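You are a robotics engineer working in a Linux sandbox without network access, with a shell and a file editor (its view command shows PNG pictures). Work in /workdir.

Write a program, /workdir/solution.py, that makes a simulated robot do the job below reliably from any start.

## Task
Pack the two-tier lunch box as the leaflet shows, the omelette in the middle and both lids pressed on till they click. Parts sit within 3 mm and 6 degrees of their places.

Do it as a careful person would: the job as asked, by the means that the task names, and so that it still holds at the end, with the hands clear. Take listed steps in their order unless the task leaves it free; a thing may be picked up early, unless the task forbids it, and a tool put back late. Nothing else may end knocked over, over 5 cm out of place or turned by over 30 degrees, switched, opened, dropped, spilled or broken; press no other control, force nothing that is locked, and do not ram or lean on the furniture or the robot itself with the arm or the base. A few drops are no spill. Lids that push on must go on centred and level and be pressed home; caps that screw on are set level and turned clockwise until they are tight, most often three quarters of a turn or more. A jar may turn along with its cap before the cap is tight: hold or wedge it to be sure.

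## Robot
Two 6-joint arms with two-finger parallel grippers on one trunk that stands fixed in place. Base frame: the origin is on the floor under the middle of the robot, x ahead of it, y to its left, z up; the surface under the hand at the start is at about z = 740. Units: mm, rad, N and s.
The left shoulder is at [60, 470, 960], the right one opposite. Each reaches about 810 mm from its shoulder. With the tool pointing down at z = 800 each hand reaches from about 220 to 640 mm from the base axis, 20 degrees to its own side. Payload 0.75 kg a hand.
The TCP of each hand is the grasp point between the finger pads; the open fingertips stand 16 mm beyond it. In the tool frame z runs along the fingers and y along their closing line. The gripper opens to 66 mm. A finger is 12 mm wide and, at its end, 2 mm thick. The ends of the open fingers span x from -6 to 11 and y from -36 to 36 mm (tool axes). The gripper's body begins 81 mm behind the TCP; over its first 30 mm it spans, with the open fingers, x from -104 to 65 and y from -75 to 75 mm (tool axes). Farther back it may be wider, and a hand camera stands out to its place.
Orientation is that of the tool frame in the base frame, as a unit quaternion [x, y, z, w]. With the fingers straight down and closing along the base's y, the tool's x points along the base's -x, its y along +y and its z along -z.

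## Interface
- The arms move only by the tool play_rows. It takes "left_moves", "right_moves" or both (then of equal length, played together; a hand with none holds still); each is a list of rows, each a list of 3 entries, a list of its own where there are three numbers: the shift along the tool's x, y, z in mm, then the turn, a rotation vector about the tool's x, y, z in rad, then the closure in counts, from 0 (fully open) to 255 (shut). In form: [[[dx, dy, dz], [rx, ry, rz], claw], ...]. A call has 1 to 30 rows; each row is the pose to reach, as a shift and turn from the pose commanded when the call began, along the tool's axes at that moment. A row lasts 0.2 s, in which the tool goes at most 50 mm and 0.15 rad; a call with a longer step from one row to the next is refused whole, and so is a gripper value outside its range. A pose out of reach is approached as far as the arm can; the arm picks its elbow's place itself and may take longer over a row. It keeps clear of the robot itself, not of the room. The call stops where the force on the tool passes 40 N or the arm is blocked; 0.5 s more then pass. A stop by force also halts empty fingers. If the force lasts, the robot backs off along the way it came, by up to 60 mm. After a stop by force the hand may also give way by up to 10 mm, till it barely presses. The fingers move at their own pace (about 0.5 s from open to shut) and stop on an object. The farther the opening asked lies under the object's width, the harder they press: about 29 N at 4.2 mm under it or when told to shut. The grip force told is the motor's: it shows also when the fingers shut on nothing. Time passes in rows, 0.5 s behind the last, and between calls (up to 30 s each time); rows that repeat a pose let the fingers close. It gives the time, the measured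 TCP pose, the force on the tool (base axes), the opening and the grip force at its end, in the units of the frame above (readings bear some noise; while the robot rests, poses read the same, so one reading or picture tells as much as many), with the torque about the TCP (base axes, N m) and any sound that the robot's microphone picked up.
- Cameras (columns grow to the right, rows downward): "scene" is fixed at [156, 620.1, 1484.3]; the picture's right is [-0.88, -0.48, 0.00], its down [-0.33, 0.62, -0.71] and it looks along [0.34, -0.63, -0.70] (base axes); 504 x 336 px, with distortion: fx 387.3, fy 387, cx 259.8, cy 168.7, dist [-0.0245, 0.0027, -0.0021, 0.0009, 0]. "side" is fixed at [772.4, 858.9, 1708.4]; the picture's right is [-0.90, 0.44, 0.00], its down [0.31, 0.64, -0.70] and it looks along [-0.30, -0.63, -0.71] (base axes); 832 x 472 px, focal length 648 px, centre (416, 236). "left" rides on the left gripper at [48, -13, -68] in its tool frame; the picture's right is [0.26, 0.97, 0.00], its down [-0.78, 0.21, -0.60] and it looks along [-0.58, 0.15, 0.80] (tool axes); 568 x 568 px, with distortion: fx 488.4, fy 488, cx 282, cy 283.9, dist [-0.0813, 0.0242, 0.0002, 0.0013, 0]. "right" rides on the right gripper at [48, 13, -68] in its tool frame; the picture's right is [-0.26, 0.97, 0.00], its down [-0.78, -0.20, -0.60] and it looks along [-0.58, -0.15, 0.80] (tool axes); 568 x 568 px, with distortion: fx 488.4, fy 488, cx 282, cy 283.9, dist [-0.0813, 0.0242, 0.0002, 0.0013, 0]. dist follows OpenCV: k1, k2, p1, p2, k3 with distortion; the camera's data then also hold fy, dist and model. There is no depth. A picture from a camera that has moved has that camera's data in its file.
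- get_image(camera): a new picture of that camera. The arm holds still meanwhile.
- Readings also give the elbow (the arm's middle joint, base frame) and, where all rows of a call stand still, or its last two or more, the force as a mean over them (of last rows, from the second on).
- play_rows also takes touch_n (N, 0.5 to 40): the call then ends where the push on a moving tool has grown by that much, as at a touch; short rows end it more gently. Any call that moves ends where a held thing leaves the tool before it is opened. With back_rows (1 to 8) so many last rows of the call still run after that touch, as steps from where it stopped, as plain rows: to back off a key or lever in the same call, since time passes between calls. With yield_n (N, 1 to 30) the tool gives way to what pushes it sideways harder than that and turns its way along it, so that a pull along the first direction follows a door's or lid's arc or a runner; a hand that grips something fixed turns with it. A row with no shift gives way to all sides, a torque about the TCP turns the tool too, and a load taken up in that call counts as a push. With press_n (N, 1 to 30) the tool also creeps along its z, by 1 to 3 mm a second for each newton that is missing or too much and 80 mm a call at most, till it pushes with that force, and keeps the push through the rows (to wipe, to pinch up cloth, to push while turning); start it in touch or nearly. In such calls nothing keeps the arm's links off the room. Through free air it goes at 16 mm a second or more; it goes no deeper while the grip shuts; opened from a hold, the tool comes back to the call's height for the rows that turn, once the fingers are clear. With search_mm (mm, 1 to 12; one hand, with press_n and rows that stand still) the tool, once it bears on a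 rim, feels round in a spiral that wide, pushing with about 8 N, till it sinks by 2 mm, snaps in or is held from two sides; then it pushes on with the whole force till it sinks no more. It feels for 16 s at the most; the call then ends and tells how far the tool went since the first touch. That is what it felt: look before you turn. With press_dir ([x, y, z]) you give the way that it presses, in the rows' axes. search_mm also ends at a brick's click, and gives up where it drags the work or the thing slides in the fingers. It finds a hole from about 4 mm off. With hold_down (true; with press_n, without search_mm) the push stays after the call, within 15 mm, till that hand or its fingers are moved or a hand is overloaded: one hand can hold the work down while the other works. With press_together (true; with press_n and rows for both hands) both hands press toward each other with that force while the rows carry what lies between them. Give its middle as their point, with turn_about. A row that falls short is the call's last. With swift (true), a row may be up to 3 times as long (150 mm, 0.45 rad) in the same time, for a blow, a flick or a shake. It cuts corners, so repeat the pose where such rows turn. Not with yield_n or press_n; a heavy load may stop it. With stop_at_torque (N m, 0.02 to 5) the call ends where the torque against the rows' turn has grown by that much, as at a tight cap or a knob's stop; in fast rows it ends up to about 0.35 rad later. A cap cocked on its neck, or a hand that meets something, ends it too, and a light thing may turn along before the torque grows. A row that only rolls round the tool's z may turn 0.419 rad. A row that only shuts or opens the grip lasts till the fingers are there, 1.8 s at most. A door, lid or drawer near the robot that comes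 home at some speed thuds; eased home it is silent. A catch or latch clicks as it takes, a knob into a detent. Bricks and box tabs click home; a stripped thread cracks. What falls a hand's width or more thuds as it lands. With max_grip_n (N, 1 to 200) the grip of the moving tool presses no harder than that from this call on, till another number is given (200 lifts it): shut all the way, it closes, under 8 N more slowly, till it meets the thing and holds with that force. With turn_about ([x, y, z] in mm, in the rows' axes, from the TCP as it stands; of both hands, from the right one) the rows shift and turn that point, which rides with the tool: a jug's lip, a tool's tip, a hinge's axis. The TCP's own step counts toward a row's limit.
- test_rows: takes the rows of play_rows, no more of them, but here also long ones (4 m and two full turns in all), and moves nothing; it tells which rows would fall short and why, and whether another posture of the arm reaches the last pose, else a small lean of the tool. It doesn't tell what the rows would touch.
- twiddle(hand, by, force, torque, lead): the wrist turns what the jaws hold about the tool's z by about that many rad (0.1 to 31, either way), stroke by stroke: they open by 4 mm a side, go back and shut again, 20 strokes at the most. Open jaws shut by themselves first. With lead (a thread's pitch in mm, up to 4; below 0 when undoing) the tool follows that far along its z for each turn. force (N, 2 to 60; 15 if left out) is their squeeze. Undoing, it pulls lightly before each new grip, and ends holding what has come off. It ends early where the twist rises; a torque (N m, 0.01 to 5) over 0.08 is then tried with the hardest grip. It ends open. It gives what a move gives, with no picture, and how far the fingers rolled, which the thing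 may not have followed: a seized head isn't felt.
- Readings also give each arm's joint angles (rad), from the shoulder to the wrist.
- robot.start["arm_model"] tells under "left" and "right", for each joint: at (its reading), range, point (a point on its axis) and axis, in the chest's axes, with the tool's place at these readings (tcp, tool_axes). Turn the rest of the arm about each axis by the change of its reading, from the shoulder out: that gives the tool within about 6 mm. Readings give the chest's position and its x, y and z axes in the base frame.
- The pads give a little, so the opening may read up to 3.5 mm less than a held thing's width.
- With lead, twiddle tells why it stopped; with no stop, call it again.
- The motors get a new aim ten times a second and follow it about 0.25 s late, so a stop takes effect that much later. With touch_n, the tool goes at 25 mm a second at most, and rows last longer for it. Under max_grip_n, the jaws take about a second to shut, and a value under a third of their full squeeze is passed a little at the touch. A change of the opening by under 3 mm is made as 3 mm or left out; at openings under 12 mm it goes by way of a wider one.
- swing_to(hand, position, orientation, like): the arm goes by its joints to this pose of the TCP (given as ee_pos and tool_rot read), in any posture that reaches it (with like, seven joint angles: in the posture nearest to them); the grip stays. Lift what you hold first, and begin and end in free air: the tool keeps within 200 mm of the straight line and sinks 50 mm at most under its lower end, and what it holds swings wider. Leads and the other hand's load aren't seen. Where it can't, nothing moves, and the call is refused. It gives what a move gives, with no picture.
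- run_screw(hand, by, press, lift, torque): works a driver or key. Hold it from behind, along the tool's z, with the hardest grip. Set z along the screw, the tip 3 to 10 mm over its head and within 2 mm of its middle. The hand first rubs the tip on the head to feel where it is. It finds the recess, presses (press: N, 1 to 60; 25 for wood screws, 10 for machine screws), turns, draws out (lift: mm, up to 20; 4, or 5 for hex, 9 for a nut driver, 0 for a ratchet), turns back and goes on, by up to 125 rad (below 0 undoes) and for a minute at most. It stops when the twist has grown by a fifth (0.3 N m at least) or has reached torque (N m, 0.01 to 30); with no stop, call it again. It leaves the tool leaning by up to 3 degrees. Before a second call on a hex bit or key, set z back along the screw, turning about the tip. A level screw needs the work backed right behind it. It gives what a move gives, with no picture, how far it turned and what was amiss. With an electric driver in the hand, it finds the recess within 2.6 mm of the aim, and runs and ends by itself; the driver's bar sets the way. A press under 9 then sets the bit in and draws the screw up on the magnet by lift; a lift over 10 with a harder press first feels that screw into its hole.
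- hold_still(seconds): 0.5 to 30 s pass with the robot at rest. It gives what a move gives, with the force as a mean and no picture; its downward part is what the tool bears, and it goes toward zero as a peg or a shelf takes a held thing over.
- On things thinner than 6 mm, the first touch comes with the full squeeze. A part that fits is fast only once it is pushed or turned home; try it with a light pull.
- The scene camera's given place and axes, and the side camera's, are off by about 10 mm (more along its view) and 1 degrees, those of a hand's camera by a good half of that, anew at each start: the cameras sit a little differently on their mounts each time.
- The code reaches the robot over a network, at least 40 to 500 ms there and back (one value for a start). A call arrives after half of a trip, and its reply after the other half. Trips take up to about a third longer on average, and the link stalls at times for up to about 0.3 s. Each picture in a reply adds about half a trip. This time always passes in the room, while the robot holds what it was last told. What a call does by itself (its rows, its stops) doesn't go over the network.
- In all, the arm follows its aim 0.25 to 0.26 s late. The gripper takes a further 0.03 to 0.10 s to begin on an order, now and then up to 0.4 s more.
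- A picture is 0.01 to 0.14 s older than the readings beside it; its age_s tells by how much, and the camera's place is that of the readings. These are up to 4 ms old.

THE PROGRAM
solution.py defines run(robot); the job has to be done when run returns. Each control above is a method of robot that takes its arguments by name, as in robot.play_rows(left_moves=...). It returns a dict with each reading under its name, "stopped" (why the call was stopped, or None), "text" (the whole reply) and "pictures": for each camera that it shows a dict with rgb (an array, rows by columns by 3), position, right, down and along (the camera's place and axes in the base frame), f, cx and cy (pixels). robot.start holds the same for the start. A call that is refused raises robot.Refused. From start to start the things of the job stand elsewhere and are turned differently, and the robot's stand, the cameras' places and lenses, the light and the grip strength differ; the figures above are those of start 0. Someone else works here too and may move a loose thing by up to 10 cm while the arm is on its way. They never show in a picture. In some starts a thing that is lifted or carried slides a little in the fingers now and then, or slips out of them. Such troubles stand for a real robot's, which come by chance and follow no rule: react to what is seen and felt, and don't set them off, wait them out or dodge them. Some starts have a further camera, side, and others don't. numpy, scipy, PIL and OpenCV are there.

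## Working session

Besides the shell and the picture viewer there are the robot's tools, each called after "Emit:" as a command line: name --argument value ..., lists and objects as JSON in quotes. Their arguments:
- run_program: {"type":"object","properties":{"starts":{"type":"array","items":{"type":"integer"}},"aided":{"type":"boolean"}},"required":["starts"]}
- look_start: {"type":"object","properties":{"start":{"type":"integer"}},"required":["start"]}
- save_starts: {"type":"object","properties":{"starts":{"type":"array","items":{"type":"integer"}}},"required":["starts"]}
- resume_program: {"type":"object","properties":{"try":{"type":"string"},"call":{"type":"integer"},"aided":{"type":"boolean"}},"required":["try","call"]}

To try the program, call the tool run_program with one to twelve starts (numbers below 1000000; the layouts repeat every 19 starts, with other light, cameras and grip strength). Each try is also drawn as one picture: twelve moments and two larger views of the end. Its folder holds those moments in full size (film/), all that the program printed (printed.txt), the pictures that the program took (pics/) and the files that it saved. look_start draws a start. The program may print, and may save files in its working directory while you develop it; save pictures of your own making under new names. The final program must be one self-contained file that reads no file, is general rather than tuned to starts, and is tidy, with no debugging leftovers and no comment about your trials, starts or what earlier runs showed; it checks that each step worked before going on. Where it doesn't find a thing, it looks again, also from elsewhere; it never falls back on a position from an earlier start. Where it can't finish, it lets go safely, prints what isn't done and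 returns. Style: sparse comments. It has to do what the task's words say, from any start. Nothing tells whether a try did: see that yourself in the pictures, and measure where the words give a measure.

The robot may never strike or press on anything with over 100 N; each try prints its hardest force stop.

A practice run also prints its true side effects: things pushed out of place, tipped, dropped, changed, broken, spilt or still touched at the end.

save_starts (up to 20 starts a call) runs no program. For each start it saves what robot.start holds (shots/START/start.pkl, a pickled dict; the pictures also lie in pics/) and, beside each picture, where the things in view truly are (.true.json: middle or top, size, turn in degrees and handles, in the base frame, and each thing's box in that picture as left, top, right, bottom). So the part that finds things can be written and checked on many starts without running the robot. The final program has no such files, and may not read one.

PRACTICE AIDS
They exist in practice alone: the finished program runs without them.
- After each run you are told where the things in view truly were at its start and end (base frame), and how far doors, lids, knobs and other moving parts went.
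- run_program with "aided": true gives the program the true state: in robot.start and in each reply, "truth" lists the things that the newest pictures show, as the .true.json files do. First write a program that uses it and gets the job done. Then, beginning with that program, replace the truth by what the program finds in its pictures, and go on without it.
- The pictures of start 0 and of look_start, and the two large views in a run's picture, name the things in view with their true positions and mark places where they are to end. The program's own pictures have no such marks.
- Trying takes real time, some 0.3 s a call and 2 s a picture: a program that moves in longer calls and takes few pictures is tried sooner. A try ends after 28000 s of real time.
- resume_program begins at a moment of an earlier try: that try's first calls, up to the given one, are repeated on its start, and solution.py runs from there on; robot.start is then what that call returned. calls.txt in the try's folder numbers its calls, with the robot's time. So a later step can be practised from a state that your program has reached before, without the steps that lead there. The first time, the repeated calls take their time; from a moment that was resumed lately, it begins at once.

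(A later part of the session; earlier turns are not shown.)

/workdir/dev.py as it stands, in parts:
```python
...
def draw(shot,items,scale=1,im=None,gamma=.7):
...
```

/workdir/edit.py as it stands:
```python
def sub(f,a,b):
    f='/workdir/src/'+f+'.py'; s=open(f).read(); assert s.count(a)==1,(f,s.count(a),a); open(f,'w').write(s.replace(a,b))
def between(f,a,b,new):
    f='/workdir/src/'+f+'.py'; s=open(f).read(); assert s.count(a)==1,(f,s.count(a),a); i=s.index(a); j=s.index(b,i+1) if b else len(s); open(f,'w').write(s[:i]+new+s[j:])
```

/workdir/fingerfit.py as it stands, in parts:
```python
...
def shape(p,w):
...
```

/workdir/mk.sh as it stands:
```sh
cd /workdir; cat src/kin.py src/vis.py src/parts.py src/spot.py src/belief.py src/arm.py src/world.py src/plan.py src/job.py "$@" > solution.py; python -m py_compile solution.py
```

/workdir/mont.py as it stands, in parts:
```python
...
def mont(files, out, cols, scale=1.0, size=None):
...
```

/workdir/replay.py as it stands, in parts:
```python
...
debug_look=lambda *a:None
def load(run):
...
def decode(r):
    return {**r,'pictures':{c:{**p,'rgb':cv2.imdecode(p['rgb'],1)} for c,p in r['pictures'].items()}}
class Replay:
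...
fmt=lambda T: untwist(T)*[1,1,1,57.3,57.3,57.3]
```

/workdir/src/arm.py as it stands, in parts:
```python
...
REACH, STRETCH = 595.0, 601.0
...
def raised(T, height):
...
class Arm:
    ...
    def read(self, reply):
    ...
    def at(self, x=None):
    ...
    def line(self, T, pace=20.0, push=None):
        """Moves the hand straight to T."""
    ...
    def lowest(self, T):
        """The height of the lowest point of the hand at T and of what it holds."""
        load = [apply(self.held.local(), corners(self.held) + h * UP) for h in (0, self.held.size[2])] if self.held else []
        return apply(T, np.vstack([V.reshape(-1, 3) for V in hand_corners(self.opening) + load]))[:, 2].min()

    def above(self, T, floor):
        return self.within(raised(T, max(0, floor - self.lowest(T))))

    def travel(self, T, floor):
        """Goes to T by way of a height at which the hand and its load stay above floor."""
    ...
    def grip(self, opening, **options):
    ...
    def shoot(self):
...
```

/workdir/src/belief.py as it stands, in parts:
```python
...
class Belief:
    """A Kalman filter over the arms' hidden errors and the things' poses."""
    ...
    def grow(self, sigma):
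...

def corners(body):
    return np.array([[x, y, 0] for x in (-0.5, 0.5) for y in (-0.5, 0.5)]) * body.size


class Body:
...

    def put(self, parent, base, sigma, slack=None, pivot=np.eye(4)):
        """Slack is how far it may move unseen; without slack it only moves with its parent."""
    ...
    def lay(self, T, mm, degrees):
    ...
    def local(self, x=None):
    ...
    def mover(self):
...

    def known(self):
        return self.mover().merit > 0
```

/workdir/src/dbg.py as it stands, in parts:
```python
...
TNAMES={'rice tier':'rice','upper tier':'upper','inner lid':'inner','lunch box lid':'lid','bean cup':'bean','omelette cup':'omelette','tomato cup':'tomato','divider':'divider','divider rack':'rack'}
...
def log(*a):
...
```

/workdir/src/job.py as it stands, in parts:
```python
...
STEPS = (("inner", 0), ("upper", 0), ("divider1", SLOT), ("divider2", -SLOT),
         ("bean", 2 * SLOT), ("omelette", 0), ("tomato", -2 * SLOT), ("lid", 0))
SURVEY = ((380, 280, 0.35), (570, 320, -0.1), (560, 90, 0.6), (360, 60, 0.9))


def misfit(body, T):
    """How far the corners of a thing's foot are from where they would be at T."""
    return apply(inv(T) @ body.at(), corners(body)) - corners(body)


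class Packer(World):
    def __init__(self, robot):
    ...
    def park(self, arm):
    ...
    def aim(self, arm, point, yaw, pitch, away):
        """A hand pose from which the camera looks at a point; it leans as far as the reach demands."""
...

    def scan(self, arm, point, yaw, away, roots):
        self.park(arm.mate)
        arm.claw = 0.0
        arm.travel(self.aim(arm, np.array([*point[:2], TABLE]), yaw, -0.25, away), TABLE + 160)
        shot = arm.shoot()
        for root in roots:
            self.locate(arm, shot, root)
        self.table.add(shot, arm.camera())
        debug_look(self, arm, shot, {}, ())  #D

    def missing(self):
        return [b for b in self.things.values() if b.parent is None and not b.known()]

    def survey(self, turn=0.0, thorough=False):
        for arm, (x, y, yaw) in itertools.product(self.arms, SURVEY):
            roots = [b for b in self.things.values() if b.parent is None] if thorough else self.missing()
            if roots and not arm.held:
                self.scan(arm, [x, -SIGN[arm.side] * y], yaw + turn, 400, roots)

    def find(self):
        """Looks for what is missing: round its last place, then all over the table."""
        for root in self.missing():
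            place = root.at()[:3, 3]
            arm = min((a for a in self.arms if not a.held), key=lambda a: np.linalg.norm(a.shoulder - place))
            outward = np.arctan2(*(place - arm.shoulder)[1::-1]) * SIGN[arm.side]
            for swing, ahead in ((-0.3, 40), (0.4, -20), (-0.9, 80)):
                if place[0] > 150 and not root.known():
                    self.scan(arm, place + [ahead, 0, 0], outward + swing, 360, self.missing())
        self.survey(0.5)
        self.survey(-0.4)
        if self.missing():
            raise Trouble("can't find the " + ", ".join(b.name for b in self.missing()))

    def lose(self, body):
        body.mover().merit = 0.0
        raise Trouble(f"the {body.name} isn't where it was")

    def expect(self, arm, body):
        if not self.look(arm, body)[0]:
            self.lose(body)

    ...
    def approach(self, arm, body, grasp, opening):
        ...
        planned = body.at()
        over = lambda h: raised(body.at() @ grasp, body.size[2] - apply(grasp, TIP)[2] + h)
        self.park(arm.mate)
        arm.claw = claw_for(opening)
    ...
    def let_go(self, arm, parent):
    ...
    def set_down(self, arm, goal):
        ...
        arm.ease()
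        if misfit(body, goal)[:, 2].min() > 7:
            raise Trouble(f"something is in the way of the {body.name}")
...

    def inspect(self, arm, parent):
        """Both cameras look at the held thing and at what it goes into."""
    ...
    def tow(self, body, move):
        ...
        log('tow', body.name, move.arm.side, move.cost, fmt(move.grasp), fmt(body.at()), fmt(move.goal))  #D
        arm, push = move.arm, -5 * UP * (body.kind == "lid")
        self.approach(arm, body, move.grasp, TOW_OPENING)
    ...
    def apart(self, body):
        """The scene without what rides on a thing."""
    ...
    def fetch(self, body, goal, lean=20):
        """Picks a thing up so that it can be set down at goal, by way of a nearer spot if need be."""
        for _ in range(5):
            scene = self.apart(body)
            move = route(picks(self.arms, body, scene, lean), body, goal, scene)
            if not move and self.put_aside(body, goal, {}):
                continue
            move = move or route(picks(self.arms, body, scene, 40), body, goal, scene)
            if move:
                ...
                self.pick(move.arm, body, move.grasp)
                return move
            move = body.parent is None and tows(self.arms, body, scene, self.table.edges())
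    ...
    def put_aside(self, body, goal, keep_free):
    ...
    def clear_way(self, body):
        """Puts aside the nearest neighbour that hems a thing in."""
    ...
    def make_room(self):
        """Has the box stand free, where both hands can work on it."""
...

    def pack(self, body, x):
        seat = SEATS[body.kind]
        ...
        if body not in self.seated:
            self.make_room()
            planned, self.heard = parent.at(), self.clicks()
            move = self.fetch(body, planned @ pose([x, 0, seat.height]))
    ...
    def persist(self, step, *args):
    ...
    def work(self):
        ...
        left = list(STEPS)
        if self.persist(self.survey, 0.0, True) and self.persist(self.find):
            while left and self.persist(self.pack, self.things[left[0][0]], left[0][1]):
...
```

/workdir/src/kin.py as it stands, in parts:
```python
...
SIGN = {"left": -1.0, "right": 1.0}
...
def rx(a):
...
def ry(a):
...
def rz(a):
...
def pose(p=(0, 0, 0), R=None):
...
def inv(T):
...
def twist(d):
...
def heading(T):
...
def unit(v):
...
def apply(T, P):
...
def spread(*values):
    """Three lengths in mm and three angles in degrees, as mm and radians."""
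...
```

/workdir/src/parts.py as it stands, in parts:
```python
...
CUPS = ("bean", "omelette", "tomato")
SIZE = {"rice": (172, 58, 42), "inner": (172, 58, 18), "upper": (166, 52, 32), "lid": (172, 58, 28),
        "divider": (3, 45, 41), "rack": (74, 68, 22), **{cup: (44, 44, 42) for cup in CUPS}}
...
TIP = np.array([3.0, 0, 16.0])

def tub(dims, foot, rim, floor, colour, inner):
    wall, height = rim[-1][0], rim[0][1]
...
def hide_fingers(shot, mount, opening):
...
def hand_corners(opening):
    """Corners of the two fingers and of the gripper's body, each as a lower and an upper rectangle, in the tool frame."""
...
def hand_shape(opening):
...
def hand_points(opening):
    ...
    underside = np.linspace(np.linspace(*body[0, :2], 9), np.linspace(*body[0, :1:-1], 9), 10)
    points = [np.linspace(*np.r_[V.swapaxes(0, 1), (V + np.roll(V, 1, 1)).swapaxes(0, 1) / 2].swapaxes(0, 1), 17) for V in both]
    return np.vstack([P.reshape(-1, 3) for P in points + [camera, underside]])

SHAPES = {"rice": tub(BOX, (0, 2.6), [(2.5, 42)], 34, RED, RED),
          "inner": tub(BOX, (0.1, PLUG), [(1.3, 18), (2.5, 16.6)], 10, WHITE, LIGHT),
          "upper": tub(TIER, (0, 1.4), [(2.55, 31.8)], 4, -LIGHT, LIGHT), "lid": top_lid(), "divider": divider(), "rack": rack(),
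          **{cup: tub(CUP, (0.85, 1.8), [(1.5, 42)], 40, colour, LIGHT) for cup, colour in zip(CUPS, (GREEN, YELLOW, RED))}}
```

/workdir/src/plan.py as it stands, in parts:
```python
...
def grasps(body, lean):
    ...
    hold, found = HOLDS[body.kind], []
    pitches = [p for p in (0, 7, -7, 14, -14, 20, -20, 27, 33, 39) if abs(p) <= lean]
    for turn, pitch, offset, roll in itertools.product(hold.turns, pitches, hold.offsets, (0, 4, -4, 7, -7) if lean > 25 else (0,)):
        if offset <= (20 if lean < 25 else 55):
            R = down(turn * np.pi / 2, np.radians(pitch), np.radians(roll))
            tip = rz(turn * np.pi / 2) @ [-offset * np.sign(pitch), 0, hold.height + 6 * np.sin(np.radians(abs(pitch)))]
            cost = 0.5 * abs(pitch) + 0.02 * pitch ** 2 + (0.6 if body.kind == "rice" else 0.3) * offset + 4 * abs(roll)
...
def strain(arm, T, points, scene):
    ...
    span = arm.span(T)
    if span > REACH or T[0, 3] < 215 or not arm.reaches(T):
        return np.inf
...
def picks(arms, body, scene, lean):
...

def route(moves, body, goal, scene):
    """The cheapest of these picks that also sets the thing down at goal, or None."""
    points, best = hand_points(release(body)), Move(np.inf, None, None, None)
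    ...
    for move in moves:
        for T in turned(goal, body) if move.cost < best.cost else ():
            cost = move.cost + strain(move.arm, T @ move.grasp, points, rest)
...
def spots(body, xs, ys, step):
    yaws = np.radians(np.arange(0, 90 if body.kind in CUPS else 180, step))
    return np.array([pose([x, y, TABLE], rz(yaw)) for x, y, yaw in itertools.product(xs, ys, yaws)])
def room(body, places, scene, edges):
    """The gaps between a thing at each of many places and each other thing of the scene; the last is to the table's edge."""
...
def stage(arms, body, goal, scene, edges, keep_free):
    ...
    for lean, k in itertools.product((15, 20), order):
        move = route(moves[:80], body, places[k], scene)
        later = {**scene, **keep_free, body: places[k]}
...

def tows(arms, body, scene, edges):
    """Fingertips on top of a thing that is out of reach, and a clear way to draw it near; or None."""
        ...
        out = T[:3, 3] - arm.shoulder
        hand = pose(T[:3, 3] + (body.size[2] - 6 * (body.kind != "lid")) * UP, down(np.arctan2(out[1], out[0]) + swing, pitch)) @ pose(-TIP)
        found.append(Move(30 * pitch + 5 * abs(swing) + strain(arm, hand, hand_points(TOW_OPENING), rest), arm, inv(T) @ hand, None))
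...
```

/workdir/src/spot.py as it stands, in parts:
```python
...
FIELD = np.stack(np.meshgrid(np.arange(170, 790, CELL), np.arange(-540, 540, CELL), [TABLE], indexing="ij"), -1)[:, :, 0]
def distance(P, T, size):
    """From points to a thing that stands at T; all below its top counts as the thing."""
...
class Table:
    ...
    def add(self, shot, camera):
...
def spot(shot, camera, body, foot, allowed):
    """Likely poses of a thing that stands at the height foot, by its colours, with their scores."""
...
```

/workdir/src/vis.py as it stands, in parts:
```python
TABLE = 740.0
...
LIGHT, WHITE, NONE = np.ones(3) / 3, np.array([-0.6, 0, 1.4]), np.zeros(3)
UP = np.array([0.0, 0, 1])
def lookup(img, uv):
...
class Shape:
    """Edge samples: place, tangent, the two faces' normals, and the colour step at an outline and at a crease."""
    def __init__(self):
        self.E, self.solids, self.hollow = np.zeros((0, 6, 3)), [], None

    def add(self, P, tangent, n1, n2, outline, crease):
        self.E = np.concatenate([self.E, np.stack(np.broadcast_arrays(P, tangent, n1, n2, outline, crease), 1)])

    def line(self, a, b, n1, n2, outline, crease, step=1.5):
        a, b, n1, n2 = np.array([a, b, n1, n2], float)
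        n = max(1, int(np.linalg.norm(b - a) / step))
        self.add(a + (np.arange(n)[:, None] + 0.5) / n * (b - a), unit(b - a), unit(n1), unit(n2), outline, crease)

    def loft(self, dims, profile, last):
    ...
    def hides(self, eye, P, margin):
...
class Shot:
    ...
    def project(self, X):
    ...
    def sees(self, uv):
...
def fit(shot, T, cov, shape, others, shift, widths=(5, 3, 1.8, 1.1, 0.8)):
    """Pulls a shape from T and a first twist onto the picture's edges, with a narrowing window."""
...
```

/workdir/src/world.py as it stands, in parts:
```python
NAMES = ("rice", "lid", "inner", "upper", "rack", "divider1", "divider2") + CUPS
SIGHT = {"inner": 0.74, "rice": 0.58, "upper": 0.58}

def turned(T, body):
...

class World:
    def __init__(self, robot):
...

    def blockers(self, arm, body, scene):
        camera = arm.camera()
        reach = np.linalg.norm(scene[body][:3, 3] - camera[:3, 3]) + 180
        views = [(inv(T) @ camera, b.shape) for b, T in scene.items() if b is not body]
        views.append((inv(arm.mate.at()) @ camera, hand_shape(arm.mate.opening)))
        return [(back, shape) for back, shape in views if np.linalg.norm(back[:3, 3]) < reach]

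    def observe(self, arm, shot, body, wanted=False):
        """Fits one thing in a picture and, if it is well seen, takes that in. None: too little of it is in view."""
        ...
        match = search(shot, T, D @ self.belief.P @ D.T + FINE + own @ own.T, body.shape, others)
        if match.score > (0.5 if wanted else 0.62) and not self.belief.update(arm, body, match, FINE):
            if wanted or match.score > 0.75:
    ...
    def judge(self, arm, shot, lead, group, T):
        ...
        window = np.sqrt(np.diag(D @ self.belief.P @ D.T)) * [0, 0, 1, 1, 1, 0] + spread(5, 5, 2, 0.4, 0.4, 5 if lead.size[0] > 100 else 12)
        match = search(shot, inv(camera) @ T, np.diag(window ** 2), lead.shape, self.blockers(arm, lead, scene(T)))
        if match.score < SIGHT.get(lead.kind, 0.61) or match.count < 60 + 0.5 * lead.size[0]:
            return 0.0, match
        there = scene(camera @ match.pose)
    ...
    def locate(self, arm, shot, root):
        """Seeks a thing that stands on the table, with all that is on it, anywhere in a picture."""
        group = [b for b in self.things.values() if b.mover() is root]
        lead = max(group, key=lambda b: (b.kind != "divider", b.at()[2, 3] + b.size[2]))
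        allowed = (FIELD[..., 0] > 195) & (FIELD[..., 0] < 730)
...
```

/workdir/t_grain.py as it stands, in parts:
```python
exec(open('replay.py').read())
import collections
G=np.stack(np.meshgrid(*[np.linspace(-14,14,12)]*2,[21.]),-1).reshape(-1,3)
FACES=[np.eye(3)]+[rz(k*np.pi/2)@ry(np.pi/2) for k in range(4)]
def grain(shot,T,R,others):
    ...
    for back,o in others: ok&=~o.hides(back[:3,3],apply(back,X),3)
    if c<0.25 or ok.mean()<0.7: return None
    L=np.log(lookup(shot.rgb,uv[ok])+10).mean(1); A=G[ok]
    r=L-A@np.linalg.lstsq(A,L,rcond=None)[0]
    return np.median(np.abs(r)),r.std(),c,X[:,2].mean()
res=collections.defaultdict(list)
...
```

```bash
cd /workdir && cp -r src old/src_v6 && python - <<'E'
from edit import *
# shapes that are tipped over
sub('vis','''        self.E, self.solids, self.hollow = np.zeros((0, 6, 3)), [], None
''','''        self.E, self.solids, self.hollow = np.zeros((0, 6, 3)), [], None

    def moved(self, T):
        """The shape at T, lit from above."""
        s = Shape()
        P, (tangent, n1, n2) = apply(T, self.E[:, 0]), self.E[:, 1:4].swapaxes(0, 1) @ T[:3, :3].T
        s.add(P, tangent, n1, n2, self.E[:, 4], LIGHT * np.round((n1 - n2)[:, 2:] * 0.8).clip(-1, 1))
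        s.solids = [solid * [1, 1, 1, -1] @ inv(T) * [1, 1, 1, -1] for solid in self.solids]
        return s
''')
sub('parts','''def tub(''','''def stance(kind, tips):
    """The pose of a thing over its spot on the table, so many quarter turns from upright."""
    R = ry(tips * np.pi / 2)
    return pose((np.abs(R[2]) @ SIZE[kind] * UP - R[:, 2] * SIZE[kind][2]) / 2, R)


def tub(''')
open('src/spot.py','a').write('''

def filled(shot, T, others):
    """For the mouth and the five other faces of a cup at T in the camera's frame: whether food shows there, or None."""
    grid, found = np.dstack([*np.mgrid[-13:13:12j, -13:13:12j], np.full((12, 12), 21)]).reshape(-1, 3), []
    for R in [np.eye(3), ry(np.pi)] + [rz(k * np.pi / 2) @ ry(np.pi / 2) for k in range(4)]:
        X = apply(T, grid @ R.T + 21 * UP)
        uv = shot.project(X)
        clear = shot.sees(uv) & (X[:, 2] > 15) & (unit(X) @ T[:3, :3] @ R[:, 2] < -0.25)
        for back, other in others:
            clear &= ~other.hides(back[:3, 3], apply(back, X), 3)
        level = np.log(lookup(shot.rgb, uv[clear]) + 10).mean(1)
        found.append(bool(np.median(np.abs(level - np.median(level))) > 0.055) if clear.mean() > 0.6 else None)
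    return found
''')
between('belief','''def corners(body):''','''    def put(self''','''def corners(body, heights=(0,)):
    return np.array(list(itertools.product((-0.5, 0.5), (-0.5, 0.5), heights))) * body.size


class Body:
    """A thing whose pose is told from its parent: the room (None), another thing or the hand that holds it."""

    def __init__(self, belief, name):
        self.belief, self.name, self.kind = belief, name, name.rstrip("12")
        self.index, self.doubts, self.home = belief.grow(np.ones(6)), 0, None
        self.lay(pose([0, 0, TABLE]), 1, 1)
        self.forget()

    def forget(self):
        self.merit = 0.0
        self.tip(0)

    def tip(self, tips):
        """The frame of a toppled thing has z up and x toward its former top."""
        self.tips, self.stance = tips, stance(self.kind, tips)
        self.shape = SHAPES[self.kind].moved(self.stance) if tips else SHAPES[self.kind]
        self.size = np.abs(self.stance[:3, :3]) @ SIZE[self.kind]

''')
sub('belief','''    def known(self):
        return self.mover().merit > 0
''','''    def known(self):
        return self.mover().merit > 0

    def perched(self):
        return self.parent is None and apply(self.at(), corners(self))[:, 2].max() > TABLE + 7
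''')
sub('arm','''        load = [apply(self.held.local(), corners(self.held) + h * UP) for h in (0, self.held.size[2])] if self.held else []''',
'''        load = [apply(self.held.local(), corners(self.held, (0, 1)))] if self.held else []''')
sub('world','''SIGHT = {''','''View = namedtuple("View", "shot camera others")
SIGHT = {''')
E
grep -n "merit = 0\|merit, \|\.merit" src/*.py | grep -v exp
```

```text
src/belief.py:75:        self.merit = 0.0
src/belief.py:105:        return self.mover().merit > 0
src/job.py:76:        body.mover().merit = 0.0
src/job.py:134:        arm.held, body.merit = body, 1.0
src/job.py:281:        body.merit = 0.0
src/job.py:358:                arm.held, body.merit = None, 0.0
src/world.py:79:        merit, match = 0.0, None
src/world.py:86:                    merit, match = edges + 0.3 * colour - 0.03 * bool(k), found
src/world.py:87:        if match and not (root.known() and self.belief.update(arm, lead, match, ROUGH)) and merit > root.merit - 0.03:
src/world.py:89:            root.merit = merit * self.belief.update(arm, lead, match, ROUGH, 60)
src/world.py:90:            log('   new', root.name, fmt(root.at())[[0, 1, 5]], root.merit)  #D
src/world.py:92:            root.merit = max(root.merit, merit)
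```

```bash
cd /workdir && export OMP_NUM_THREADS=1 OPENBLAS_NUM_THREADS=1 && sed -i 's/^    return np.median(np.abs(r)),r.std()/    return np.median(np.abs(r)),np.median(np.abs(L-np.median(L)))/; s/-14,14,12/-13,13,12/; s/ok.mean()<0.7/ok.mean()<0.6/' t_grain.py && python t_grain.py 014_start7{1,2,3,4,5,6,7,8} 013_start6{0,2,4,5,6} 012_start4{6,7,8,9}
```

```text
('bean', False) 229 mad [0.088 0.095 0.136 0.214 0.272 0.332 0.384] std [0.068 0.082 0.104 0.145 0.183 0.215 0.244]
('bean', True) 343 mad [0.006 0.006 0.008 0.011 0.016 0.019 0.021] std [0.011 0.016 0.02  0.031 0.056 0.078 0.102]
('omelette', False) 161 mad [0.081 0.088 0.097 0.135 0.169 0.186 0.244] std [0.034 0.036 0.041 0.059 0.086 0.097 0.103]
('omelette', True) 311 mad [0.005 0.007 0.008 0.011 0.016 0.02  0.025] std [0.016 0.024 0.029 0.043 0.056 0.067 0.072]
('tomato', False) 224 mad [0.105 0.137 0.155 0.193 0.239 0.293 0.358] std [0.08  0.113 0.133 0.166 0.222 0.291 0.359]
('tomato', True) 325 mad [0.006 0.007 0.008 0.01  0.013 0.015 0.017] std [0.016 0.017 0.026 0.037 0.058 0.082 0.095]
```

```bash
cd /workdir && python - <<'E'
from edit import *
between('spot','''        level = np.log(lookup(shot.rgb, uv[clear])''',None,'''        if clear.mean() > 0.6:
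            level = np.log(lookup(shot.rgb, uv[clear]) + 10).mean(1)
            grain = level - grid[clear] @ np.linalg.lstsq(grid[clear], level, rcond=None)[0]
        found.append(bool(np.median(np.abs(grain)) > 0.05) if clear.mean() > 0.6 else None)
    return found
''')
between('world','''    def blockers(''','''    def observe(''','''    def blockers(self, arm, body, scene):
        camera = arm.camera()
        reach = np.linalg.norm(scene[body][:3, 3] - camera[:3, 3]) + 180 if body else np.inf
        views = [(inv(T) @ camera, b.shape) for b, T in scene.items() if b is not body]
        views.append((inv(arm.mate.at()) @ camera, hand_shape(arm.mate.opening)))
        return [(back, shape) for back, shape in views if np.linalg.norm(back[:3, 3]) < reach]

''')
sub('world','''        if match.score > (0.5 if wanted else 0.62) and not''','''        if hollow(shot, match, body, others):
            return 0.0
        if match.score > (0.5 if wanted else 0.62) and not''')
sub('world','''        match = search(shot, inv(camera) @ T, np.diag(window ** 2), lead.shape, self.blockers(arm, lead, scene(T)))
        if match.score < SIGHT.get(lead.kind, 0.61) or match.count < 60 + 0.5 * lead.size[0]:
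''','''        others = self.blockers(arm, lead, scene(T))
        match = search(shot, inv(camera) @ T, np.diag(window ** 2), lead.shape, others)
        if match.score < SIGHT.get(lead.kind, 0.61) or match.count < 60 + 0.5 * lead.size[0] or hollow(shot, match, lead, others):
''')
sub('world','''class World:''','''def hollow(shot, match, body, others):
    """Whether a match takes a plain face of a cup for its mouth."""
    return body.kind in CUPS and match.score > 0 and filled(shot, match.pose @ body.stance, others)[0] is False


def agree(views, body, T, cov):
    """Fits a thing near T to several views at once; gives how well they bear it out, and the pose."""
    noise = np.diag(spread(1.5, 1.5, 1.5, 0.7, 0.7, 0.7) ** 2)
    for shot, camera, others in views:
        match = search(shot, inv(camera) @ T, cov + noise, body.shape, others)
        if match.score > 0.4 and match.count > 50:
            gain, rest = cov @ np.linalg.inv(cov + noise), np.linalg.inv(np.linalg.inv(cov + noise) + match.info)
            T, cov = T @ twist(gain @ match.shift), cov - gain @ (cov + noise - rest) @ gain.T
    matches = [fit(shot, inv(camera) @ T, noise, body.shape, others, np.zeros(6), (3, 1.8, 1.1, 0.8)) for shot, camera, others in views]
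    counts = np.array([m.count for m in matches])
    faces = [filled(v.shot, m.pose @ body.stance, v.others) for v, m in zip(views, matches) if m.count and body.kind in CUPS]
    wrong = sum((f[0] is False) + f[1:].count(True) for f in faces)
    return counts @ [m.score for m in matches] / (counts.sum() + 60) - 0.3 * wrong / max(len(faces), 1), T


class World:''')
open('src/world.py','a').write('''
    def hunt(self, root, views, reach):
        """Seeks a thing that has fallen, however it lies and on whatever, within reach of its last place."""
        allowed = (np.linalg.norm(FIELD - root.at()[:3, 3], axis=2) < reach) & (FIELD[..., 0] < 730)
        middle, cup, guesses = pose(root.size[2] / 2 * UP), root.kind in CUPS, []
        free = lambda T: all(distance(apply(T, root.size[2] * UP), P, b.size) > 4 for b, P in self.scene().items())
        cov = np.diag(spread(6, 6, 10, 8, 8 if cup else 5, 10 if cup else 5) ** 2)
        leans = [rx(a) @ ry(b) for a in (0, 0.45, -0.45) for b in ((0, 0.45, -0.45) if cup else (0, 0.25, -0.25))]
        for (k, (shot, camera, others)), foot in itertools.product(enumerate(views), TABLE + np.arange(0, 80, 25)):
            for _, T in spot(shot, camera, root, foot, allowed):
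                propped = any(distance(T[:3, 3] - 15 * UP, P, b.size) < root.size[0] / 2 for b, P in self.scene().items())
                for R in leans if propped else leans[:int(foot == TABLE)]:
                    match = search(shot, inv(camera) @ T @ middle @ pose(R=R) @ inv(middle), cov, root.shape, others, keep=2)
                    if match.score > 0.3 and free(camera @ match.pose):
                        guesses.append((match.score * match.count / (match.count + 40), k, camera @ match.pose))
        tried, found = [], []
        for _, k, T in sorted(guesses, key=lambda g: -g[0]):
            if len(tried) < 6 and all(min(np.abs(misfit(root, T, P)).max() for P in turned(other, root)) > 8 for other in tried):
                tried.append(T)
                for tips, turn in ((0, 0), (1, 0), (1, 1), (1, 2), (1, 3), (2, 0)) if cup else ((0, 0),):
                    root.tip(tips)
                    score, P = agree(views[k:] + views[:k], root, T @ pose(R=rz(turn * np.pi / 2)), cov / 2)
                    log('   hunt', root.name, len(tried), tips, turn, '%.2f' % score, fmt(P), free(P))  #D
                    found.append((score * free(P), tips, P))
        score, tips, T = max(found, key=lambda f: f[0], default=(0, 0, None))
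        root.forget()
        if score > 0.45:
            root.tip(tips)
            root.put(None, T, spread(1.5, 1.5, 1.5, 2, 2, 2), spread(2, 2, 2, 2, 2, 2))
            if not root.perched():
                root.lay(T, 2, 2)
            root.merit = 1.0
''')
sub('job','''def misfit(body, T):
    """How far the corners of a thing's foot are from where they would be at T."""
    return apply(inv(T) @ body.at(), corners(body)) - corners(body)


''','')
sub('belief','''class Body:''','''def misfit(body, goal, T=None):
    """How far the corners of a thing's foot are from where they would be at goal."""
    return apply(inv(goal) @ (body.at() if T is None else T), corners(body)) - corners(body)


class Body:''')
E
cat > t_hunt.py <<'E'
exec(open('replay.py').read())
run,name,lo,hi=sys.argv[1],sys.argv[2],int(sys.argv[3]),int(sys.argv[4])
start,calls,views=load(run)
V=[]; sh=lambda k:SHAPES[k.rstrip('12')]
w=World.__new__(World); w.belief=Belief(); w.things={n:Body(w.belief,n) for n in NAMES}
for n,side,cam,mount,op,P,mate,mop in views:
    if n<lo and name in P: last=P[name]
    if lo<=n<=hi:
        shot=Shot(decode(calls[n-1][2])['pictures'][side]); hide_fingers(shot,mount,op)
        V.append(View(shot,cam,[(inv(T2)@cam,sh(k2)) for k2,T2 in P.items() if k2!=name]+[(inv(mate)@cam,hand_shape(mop))])); S=P
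        truth=[t for t in calls[n-1][2].get('truth') or [] if TNAMES.get(t['name'])==name] or globals().get('truth')
for k,T in S.items():
    if k!=name: w.things[k].put(None,T,np.ones(6),np.ones(6)); w.things[k].merit=1
b=w.things[name]; b.lay(last,1,1)
rows=[]
log=lambda *a:rows.append(a)
t=time.time(); w.hunt(b,V,250); print(len(V),'views',round(time.time()-t,1),'s')
for r in sorted(rows,key=lambda r:-float(r[5]))[:int(os.environ.get('N',7))]: print(*r[2:])
print('found',b.known(),b.tips,b.perched(),apply(b.at(),b.size*[0,0,.5]),'tilt',np.degrees(np.arccos(b.at()[2,2])).round(),truth)
ims=[]
for v in V[:8]:
    im=draw(v.shot,[(inv(v.camera)@b.at(),b.shape,v.others)],2 if b.size[0]<100 else 1); c=v.shot.project(apply(inv(v.camera)@b.at(),b.size*[0,0,.5]))*(2 if b.size[0]<100 else 1)
    ims.append(cv2.getRectSubPix(im,(300,300),tuple(map(float,c.clip(0,im.shape[0]-1)))))
mont(ims,'v/a.png',4)
E
export OMP_NUM_THREADS=1 OPENBLAS_NUM_THREADS=1; python t_hunt.py 012_start50 omelette 258 266;  python t_hunt.py 012_start50 omelette 258 284; python t_hunt.py 013_start61 omelette 312 333
```

```text
3 views 5.6 s
2 1 3 0.70 [ 463.67 -208.21  740.29    0.02   -0.14  -20.14] True
1 1 3 0.64 [ 462.8  -208.2   744.61    0.31   -3.8   -19.86] True
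1 1 0 0.59 [ 461.65 -209.03  744.96    3.13    0.61   70.35] True
2 1 0 0.57 [ 461.87 -208.9   744.07    3.32    2.3    69.93] True
1 1 1 0.55 [ 466.55 -209.75  746.    -10.58    0.53  159.72] True
2 1 1 0.55 [ 466.91 -210.05  745.51  -10.7     1.46  159.62] True
1 2 0 0.52 [ 464.28 -208.01  747.29   -0.83   -6.11   70.  ] True
found True 1 False [ 463.67 -208.21  762.  ] tilt 0.0 [{'name': 'omelette cup', 'centre': [468.0, -214.0, 762.0], 'size': [44.0, 44.0, 42.0], 'yaw': 69.0, 'tilt': 88, 'foot_top_z': [739.0, 785.0]}]
11 views 16.7 s
1 1 3 0.78 [ 463.11 -208.    740.69    0.22   -0.15  -20.  ] True
3 1 3 0.78 [ 463.15 -208.07  740.49    0.11   -0.06  -20.07] True
3 2 0 0.60 [ 464.53 -209.3   745.25   -2.69   -3.3    69.29] True
1 2 0 0.58 [ 464.46 -208.22  745.89   -1.31   -5.49   69.83] True
2 1 3 0.57 [ 461.47 -202.97  746.62   -2.55   -3.87  -20.63] True
3 1 0 0.54 [ 463.78 -209.65  743.96   -1.1    -1.28   69.97] True
1 1 0 0.53 [ 460.96 -208.78  744.55    3.51    2.34   69.57] True
found True 1 False [ 463.11 -208.    762.  ] tilt 0.0 [{'name': 'omelette cup', 'centre': [468.0, -214.0, 762.0], 'size': [44.0, 44.0, 42.0], 'yaw': 69.0, 'tilt': 88, 'foot_top_z': [739.0, 785.0]}]
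8 views 18.7 s
1 1 0 0.73 [ 412.24 -114.52  740.14    0.28   -0.97    0.11] True
1 2 0 0.61 [ 414.71 -115.41  741.87    0.01   -3.84    0.51] True
1 1 2 0.48 [ 414.25 -114.92  740.84    2.47   -1.26 -179.69] True
1 1 1 0.43 [ 409.48 -115.24  743.75    4.27    3.36   89.1 ] True
1 1 3 0.43 [ 410.96 -112.77  743.75   -0.83    3.03  -90.72] True
1 0 0 0.28 [ 414.24 -115.02  738.51    0.34   -1.6     0.81] True
6 1 1 0.15 [392.38 -61.18 792.25  -2.45 -59.06 149.45] True
found True 1 False [ 412.24 -114.52  762.  ] tilt 0.0 [{'name': 'omelette cup', 'centre': [418.0, -111.0, 762.0], 'size': [44.0, 44.0, 42.0], 'yaw': -89.0, 'tilt': 88, 'foot_top_z': [739.0, 785.0]}]
```

```bash
cd /workdir && python - <<'E'
from edit import *
sub('world','''        free = lambda T: all(distance(apply(T, root.size[2] * UP), P, b.size) > 4 for b, P in self.scene().items())
''','')
sub('world','''match.score > 0.3 and free(camera @ match.pose):''','''match.score > 0.3 and (camera @ match.pose)[2, 2] > 0.7:''')
sub('world',''', fmt(P), free(P))  #D''',''', fmt(P))  #D''')
sub('world','''(score * free(P), tips, P)''','''(score, tips, P)''')
sub('parts','''    points = [np.linspace(*np.r_''','''    sides = np.linspace(underside[[0, -1]], underside[[0, -1]] - 180 * UP, 8)[1:]
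    points = [np.linspace(*np.r_''')
sub('parts','''[camera, underside]''','''[camera, underside, sides]''')
# planner
between('plan','''    pitches = [p for p in''','''        if offset <=''','''    pitches = [p for p in (0, 7, -7, 14, -14, 20, -20, 27, 33, 39) if abs(p) <= lean] + [-35, -40, -45, 45, 50, 55] * bool(body.tips)
    height = body.size[2] / 2 - 3 if body.tips else hold.height
    for turn, pitch, offset, roll in itertools.product(hold.turns, pitches, hold.offsets, (0, 4, -4, 7, -7) if lean > 25 else (0,)):
''')
sub('plan','''0, hold.height + 6 * np.sin''','''0, height + 6 * np.sin''')
sub('plan','''    if span > REACH or T[0, 3] < 215 or not''','''    if span > REACH or T[0, 3] < 215 or T[2, 2] > -0.54 or not''')
sub('plan','''def route(moves, body, goal, scene):
    """The cheapest of these picks that also sets the thing down at goal, or None."""''','''def aims(body, T, goal):
    """The poses that will do for a thing that is to go from T to goal; a toppled one is first turned up where it lies."""
    if not body.tips:
        return turned(goal, body)
    quarter = stance(body.kind, body.tips - 1) @ inv(body.stance)
    return [pose([*T[:2, 3], TABLE], rz(yaw)) @ quarter for yaw in np.arange(16) * np.pi / 8]


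def route(moves, body, goals, scene):
    """The cheapest of these picks that also sets the thing down at one of the goals, or None."""''')
sub('plan','''for T in turned(goal, body) if move.cost''','''for T in goals if move.cost''')
sub('plan','''np.arange(0, 90 if body.kind in CUPS else 180, step)''','''np.arange(0, 360 if body.tips else 90 if body.kind in CUPS else 180, step)''')
between('plan','''        move = route(moves[:80]''','''            return move''','''        move = route(moves[:80], body, [places[k]] if body.tips else turned(places[k], body), scene)
        later = {**scene, body: places[k]}
        if move and route(picks(arms, body, {**later, **keep_free}, lean), body, aims(body, places[k], goal), later):
''')
sub('plan''','''(body.size[2] - 6 * (body.kind != "lid")) * UP''','''(body.size[2] - 6 * (not smooth(body))) * UP''')
sub('plan','''def tows(''','''def smooth(body):
    """Whether a thing's top gives the fingertips no rim to hook."""
    return body.kind == "lid" or body.tips > 0


def tows(''')
sub('job','''-5 * UP * (body.kind == "lid")''','''-5 * UP * smooth(body)''')
sub('job','''            scene = self.apart(body)
            move = route(picks(self.arms, body, scene, lean), body, goal, scene)''','''            scene, goals = self.apart(body), aims(body, body.at(), goal)
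            move = route(picks(self.arms, body, scene, lean), body, goals, scene)''')
sub('job','''scene, 40), body, goal, scene)''','''scene, 40), body, goals, scene)''')
sub('job','''        body.merit = 0.0
        self.find()''','''        body.forget()
        self.find()''')
sub('job','''        body.mover().merit = 0.0
''','''        body.mover().forget()
        body.mover().doubts += 1
''')
sub('job','''                arm.held, body.merit = None, 0.0
''','''                body.forget()
                arm.held = None
''')
sub('job','''        arm.held, body.merit = body, 1.0''','''        arm.held, body.merit, body.doubts = body, 1.0, 0''')
sub('job','''        over = lambda h: raised(body.at() @ grasp, body.size[2] - apply(grasp, TIP)[2] + h)
''','''        back, depth = (-grasp[:3, 2], 31) if body.tips else (UP, body.size[2] - apply(grasp, TIP)[2])
        over = lambda h: body.at() @ pose(back * (depth + h)) @ grasp
''')
between('job','''        if misfit(body, goal)[:, 2].min() > 7:''','''    def inspect(''','''        if apply(body.at(), corners(body, (0, 1)))[:, 2].min() > goal[2, 3] + 7:
            raise Trouble(f"something is in the way of the {body.name}")
        self.let_go(arm, None)
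        if body.tips:
            body.forget()
            self.find()
        else:
            self.expect(arm, body)

''')
between('job','''    def scan(''','''    def lose(''','''    def scan(self, arm, point, yaw, away, roots):
        self.park(arm.mate)
        arm.claw = 0.0
        arm.travel(self.aim(arm, np.array([*point[:2], TABLE]), yaw, -0.25, away), TABLE + 160)
        shot = arm.shoot()
        for root in roots:
            if not root.askew() and (root.doubts < 2 or self.riders(root)):
                self.locate(arm, shot, root)
        self.table.add(shot, arm.camera())
        debug_look(self, arm, shot, {}, ())  #D
        return View(shot, arm.camera(), self.blockers(arm, None, self.scene()))

    def roots(self):
        return [b for b in self.things.values() if b.parent is None]

    def missing(self):
        return [b for b in self.roots() if not b.known()]

    def survey(self, turn, roots):
        return [self.scan(arm, [x, -SIGN[arm.side] * y], yaw + turn, 400, roots())
                for arm, (x, y, yaw) in itertools.product(self.arms, SURVEY) if roots() and not arm.held]

    def seek(self, root):
        """Looks round a thing's last place, also for neighbours that it may have shoved."""
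        place, views = root.at()[:3, 3], []
        near = [b for b in self.roots() if np.linalg.norm(b.at()[:3, 3] - place) < 250]
        for other in near:
            other.merit = min(other.merit, 0.5)
        for arm in sorted(self.arms, key=lambda a: np.linalg.norm(a.shoulder - place)):
            outward = np.arctan2(*(place - arm.shoulder)[1::-1]) * SIGN[arm.side]
            for swing, ahead in ((-0.3, 40), (0.5, -20), (-1.0, 80)):
                if not root.known() and not arm.held:
                    views.append(self.scan(arm, place + [ahead, 0, 0], outward + swing, 360, near))
        self.hunt(root, views, 250)

    def find(self):
        """Looks for what is missing: round its last place, then all over the table."""
        for root in self.missing():
            if root.at()[0, 3] > 150:
                self.seek(root)
        views = self.survey(0.5, self.missing) + self.survey(-0.4, self.missing)
        for root in self.missing():
            self.hunt(root, views, np.inf)
        if self.missing():
            raise Trouble("can't find the " + ", ".join(b.name for b in self.missing()))

''')
sub('job','''self.persist(self.survey, 0.0, True)''','''self.persist(self.survey, 0.0, self.roots)''')
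sub('job','''    def pack(self''','''    def tidy(self):
        """Stands whatever has fallen askew upright on the table again, the topmost first."""
        for _ in range(8):
            body = max((b for b in self.roots() if b.askew()), key=lambda b: b.at()[2, 3], default=None)
            if body is None:
                return
            if not body.perched():
                move = self.fetch(body, ALOFT)
                self.set_down(move.arm, move.goal)
            elif not self.put_aside(body, ALOFT, {}):
                self.clear_way(body)
        raise Trouble("something won't stand upright")

    def pack(self''')
sub('job','''            self.make_room()
            planned''','''            self.tidy()
            self.make_room()
            planned''')
sub('job','''SURVEY = ''','''ALOFT = pose([360, 0, TABLE + 150])
SURVEY = ''')
sub('belief','''> TABLE + 7
''','''> TABLE + 7

    def askew(self):
        return self.tips > 0 or self.perched()
''')
sub('world','''    def blockers(''','''    def riders(self, root):
        return [b for b in self.things.values() if b is not root and b.mover() is root]

    def blockers(''')
sub('world','''        group = [b for b in self.things.values() if b.mover() is root]
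''','''        group = [root] + self.riders(root)
''')
sub('world','''within reach of its last place."""
''','''within reach of its last place."""
        if root.known() or self.riders(root) or root.kind == "rack":
            return
''')
E
cat t_plan.py | head -60
```

```text
exec(open('replay.py').read()); exec(open('src/plan.py').read())
EDGES=[(236,-309),(203,-411),(333,-336),(293,-360),(285,-363),(288,-207),(242,-303),(239,-255),(236,-210),(236,-306),(236,-357),(236,-405),(236,-303),(236,-189),(209,-207),(278,-306),(230,-315),(230,-306),(242,-312)]
def shot_truth(i):
    TP={}
    for c in ('side','scene','left','right'):
        f=f'shots/{i}/pics/000_{c}.true.json'
        if os.path.exists(f):
            for n,T in truth_poses(json.load(open(f))['things']).items(): TP.setdefault(n,T)
    return TP
def desc(m):
    G=m.grasp; return f"{m.arm.side[0]}{np.degrees(np.arccos(-G[2,2])):.0f}/{np.linalg.norm(apply(G,TIP)[:2]):.0f}"
class Trouble(Exception): pass
exec(open('src/job.py').read()); state=lambda *a:None
class Dry(Packer):
    def pick(s,arm,body,grasp): s.out.append(f'{body.name[:3]}:{desc(Move(0,arm,grasp,0))}'); s.seated.discard(body); arm.held=body
    def set_down(s,arm,goal): s.out[-1]='['+s.out[-1]+']'; arm.held.lay(goal,1,1); arm.held=None
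    def insert(s,arm,parent,place,seat): arm.held.put(parent,place,spread(1,1,1,1,1,1)); arm.held=None
    def press(s,body): pass
    def tow(s,body,m):
        s.out.append('TOW '+body.name[:3]); body.lay(m.goal,1,1)
def layout(i,seed):
    w=Dry(Replay(pickle.load(open(f'shots/{i}/start.pkl','rb')))); w.table.edges=lambda:EDGES[i]; w.out=[]
    for n,T in shot_truth(i).items():
        if not n.startswith('div'): w.things[n].lay(T,1,1); w.things[n].merit=1
    rng=np.random.default_rng(seed*100+i); roots=[b for b in w.things.values() if b.parent is None]
    for b in rng.permutation(roots)[:0 if seed==0 else 5]:
        for k in range(30):
            d=rng.uniform(-80,80,2); T=pose([*d,0])@b.at()@pose(R=rz(rng.normal()*(.2 if b.kind=='rack' else .7)))
            g=room(b,T[None],{o:o.at() for o in roots},EDGES[i])[0]
            if g[:-1].min()>20 and T[0,3]>EDGES[i][0]+50 and T[0,3]<EDGES[i][0]+380 and T[1,3]>EDGES[i][1]+20 and T[1,3]<EDGES[i][1]+690 and (b.kind!='rack' or beyond(T,500)[0]==0): b.lay(T,1,1); break
    return w
def simulate(w):
    try:
        for n,x in STEPS: w.pack(w.things[n],x)
    except Trouble as t: w.out.append('FAIL '+str(t)+str(w.things[n].at()[:2,3].round()))
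    T=w.things['rice'].at(); return f'{T[:2,3].round()} {np.degrees(heading(T)):.0f} '+' '.join(w.out)
if __name__=='__main__' and len(sys.argv)>1:
  for seed in map(int,sys.argv[1:]):
    for i in range(19):
        t0=time.time(); print(seed,i,simulate(layout(i,seed)),'%.0fs'%(time.time()-t0),flush=True)
```

```bash
cd /workdir && python - <<'E'
from edit import *
sub('job','''        if apply(body.at(), corners(body, (0, 1)))[:, 2].min() > goal[2, 3] + 7:''','''        if bottom(body, body.at()) > bottom(body, goal) + 7:''')
sub('belief','''def misfit(''','''def bottom(body, T):
    return apply(T, corners(body, (0, 1)))[:, 2].min()


def misfit(''')
between('arm','''        load = [apply(''','''    def above(''','''        hand = apply(T, np.reshape(hand_corners(self.opening), (-1, 3)))[:, 2].min()
        return min(hand, bottom(self.held, T @ self.held.local())) if self.held else hand

''')
E
cat > t_plan2.py <<'E'
import sys; A=sys.argv[1:]; sys.argv=sys.argv[:1]
exec(open('t_plan.py').read())
def set_down(s,arm,goal):
    b=arm.held; arm.held=None
    if goal[2,2]<.5:
        T=goal@b.stance@inv(stance(b.kind,b.tips-1)); assert abs(T[2,3]-740)<.01 and T[2,2]>.999; b.tip(b.tips-1); b.lay(T,1,1); s.out[-1]+='^'
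    else: s.out[-1]='['+s.out[-1]+']'; b.lay(goal,1,1)
Dry.set_down=set_down
for seed in map(int,A):
  for i in range(19):
    w=layout(i,0); rng=np.random.default_rng(seed*100+i); k=rng.integers(4,7)
    for n,x in STEPS[:k]: w.pack(w.things[n],x)
    b=w.things[STEPS[k][0]]; b.tip(1+(rng.random()<.2)); a=rng.random(); c=a*b.at()[:2,3]+(1-a)*w.things['rice'].at()[:2,3]
    while True:
        T=pose([*(c+rng.normal(0,50,2)),740],rz(rng.uniform(0,7)))
        if room(b,T[None],{o:o.at() for o in w.roots()},EDGES[i])[0].min()>1: break
    b.lay(T,1,1); w.out=[]; t0=time.time(); tips=b.tips
    try: w.tidy()
    except Trouble as t: w.out.append('FAIL '+str(t))
    print(seed,i,tips,T[:2,3].round(),'%.0f'%np.degrees(heading(T)),'gap %.0f'%room(b,T[None],{o:o.at() for o in w.roots()},EDGES[i])[0].min(),' '.join(w.out),'%.0fs'%(time.time()-t0),flush=True)
E
export OMP_NUM_THREADS=1 OPENBLAS_NUM_THREADS=1; (timeout 560 python t_plan2.py 1 > v/p1.txt 2>&1 &  timeout 560 python t_plan2.py 2 > v/p2.txt 2>&1; wait); cat v/p1.txt v/p2.txt
```

```text
1 0 1 [405. -90.] -121 gap 60 [tom:r0/0] tom:r35/0^ 1s
1 1 1 [ 431. -142.] 10 gap 47 [bea:r0/0] bea:r45/0^ 1s
1 2 1 [446. -16.] -174 gap 14 [ome:r4/0] ome:r45/0^ 1s
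1 3 1 [479.  -6.] 22 gap 64 [ome:r14/0] ome:r35/0^ 1s
1 4 1 [466. -74.] -101 gap 54 tom:r35/0^ 0s
1 5 1 [455. -20.] 131 gap 1 [bea:r8/0] bea:r35/0^ 0s
1 6 2 [515.  10.] 56 gap 31 [ome:l16/0] ome:l35/0^ [ome:l0/0] ome:l35/0^ 1s
1 7 1 [ 471. -106.] 31 gap 13 [bea:r0/0] bea:r35/0^ 1s
1 8 1 [479.  -6.] -137 gap 8 TOW bea [bea:l0/0] bea:l35/0^ 1s
1 9 1 [ 486. -147.] 83 gap 9 [ome:r0/0] ome:r35/0^ 1s
1 10 1 [454. 105.] 39 gap 79 ome:l35/0^ 0s
1 11 2 [415. -32.] 44 gap 69 [ome:r0/0] ome:r35/0^ [ome:r0/0] ome:r35/0^ 1s
1 12 1 [ 366. -223.] -161 gap 12 [bea:r0/0] bea:r35/0^ 1s
1 13 2 [494.  25.] 18 gap 13 [bea:l14/0] bea:l35/0^ [bea:l0/0] bea:l35/0^ 1s
1 14 2 [350. -56.] -2 gap 19 [bea:l4/0] bea:l35/0^ [bea:l0/0] bea:l35/0^ 1s
1 15 1 [482. -50.] 47 gap 75 [ome:r7/0] ome:r55/0^ 1s
1 16 1 [ 329. -107.] 126 gap 7 [bea:r0/0] bea:r35/0^ 1s
1 17 2 [346. -61.] 126 gap 26 [bea:r7/0] bea:r35/0^ bea:r35/0^ 1s
1 18 1 [ 353. -100.] -38 gap 7 [ome:l15/0] ome:l35/0^ 1s
2 0 1 [359.  14.] -20 gap 4 [bea:l14/0] bea:r40/0^ 1s
2 1 1 [ 406. -118.] -157 gap 16 [bea:r0/0] bea:r45/0^ 1s
2 2 1 [ 676. -202.] 85 gap 66 [bea:r27/0] bea:r40/0^ 1s
2 3 1 [451. -45.] -14 gap 38 [bea:r0/0] bea:r35/0^ 1s
2 4 1 [ 406. -169.] 81 gap 60 [tom:r0/0] tom:r35/0^ 1s
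2 5 1 [412. 111.] 54 gap 17 ome:l35/0^ 0s
2 6 1 [ 436. -130.] 43 gap 60 [ome:r0/0] ome:r40/0^ 1s
2 7 1 [ 357. -109.] -168 gap 47 [bea:r0/0] bea:r35/0^ 1s
2 8 1 [399. -98.] 109 gap 16 [tom:r0/0] tom:r35/0^ 1s
2 9 1 [ 348. -122.] -63 gap 25 tom:r45/0^ 0s
2 10 1 [ 423. -112.] -133 gap 27 [bea:r0/0] bea:r35/0^ 1s
2 11 1 [393.  21.] 32 gap 47 bea:l35/0^ 0s
2 12 1 [ 444. -111.] 96 gap 38 [bea:r0/0] bea:r35/0^ 1s
2 13 1 [443.  52.] 106 gap 25 bea:l35/0^ 0s
2 14 1 [361. 112.] 130 gap 40 [bea:l0/0] bea:l35/0^ 1s
2 15 2 [ 537. -246.] 31 gap 17 [tom:r0/0] tom:r35/0^ tom:r35/0^ 0s
2 16 1 [ 367. -152.] 13 gap 110 tom:r35/0^ 0s
2 17 1 [312. -79.] 3 gap 57 [tom:r0/0] tom:l35/0^ 1s
2 18 1 [330. -74.] 104 gap 20 [ome:l7/0] ome:l35/0^ 1s
```

```bash
cd /workdir && cat > src/chaos.py <<'E'


CH=SimpleNamespace(rng=None,done={},p=0.7,kinds=('inner','upper','lid')+CUPS,total=0,most=5)
_travel,_send=Arm.travel,Arm.send
def travel(s,T,floor):
    if CH.rng is None: CH.rng=np.random.default_rng(int(abs(s.robot.start['left_ee_pos'][0])*10+abs(s.robot.start['right_ee_pos'][1])*1000))
    s.drop=None
    if s.held and s.held.kind in CH.kinds and s.held.name not in CH.done and CH.total<CH.most and T[2,3]>800:
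        CH.done[s.held.name]=1
        if CH.rng.random()<(0.9 if s.held.kind in CUPS else 0.6): s.drop=CH.rng.uniform(.45,1); CH.total+=1
    _travel(s,T,floor)
def send(s,targets,claws=None,**o):
    if getattr(s,'drop',None) and np.linalg.norm((targets[-1]-targets[0])[:2,3])>40:
        k=max(int(len(targets)*s.drop)-2,1); s.drop=None; t=targets[:k+2]
        _send(s,t+[t[-1]]*3,[s.claw]*k+[0.0]*(len(t)+3-k)); s.line(raised(s.at(),30)); s.grip(0)
        log('CHAOS',s.held.name,fmt(s.held.at()))
        raise Trouble('dropped on purpose')
    _send(s,targets,claws,**o)
Arm.travel,Arm.send=travel,send
E
sh mk.sh src/dbg.py src/chaos.py
```

```text
(no output)
```

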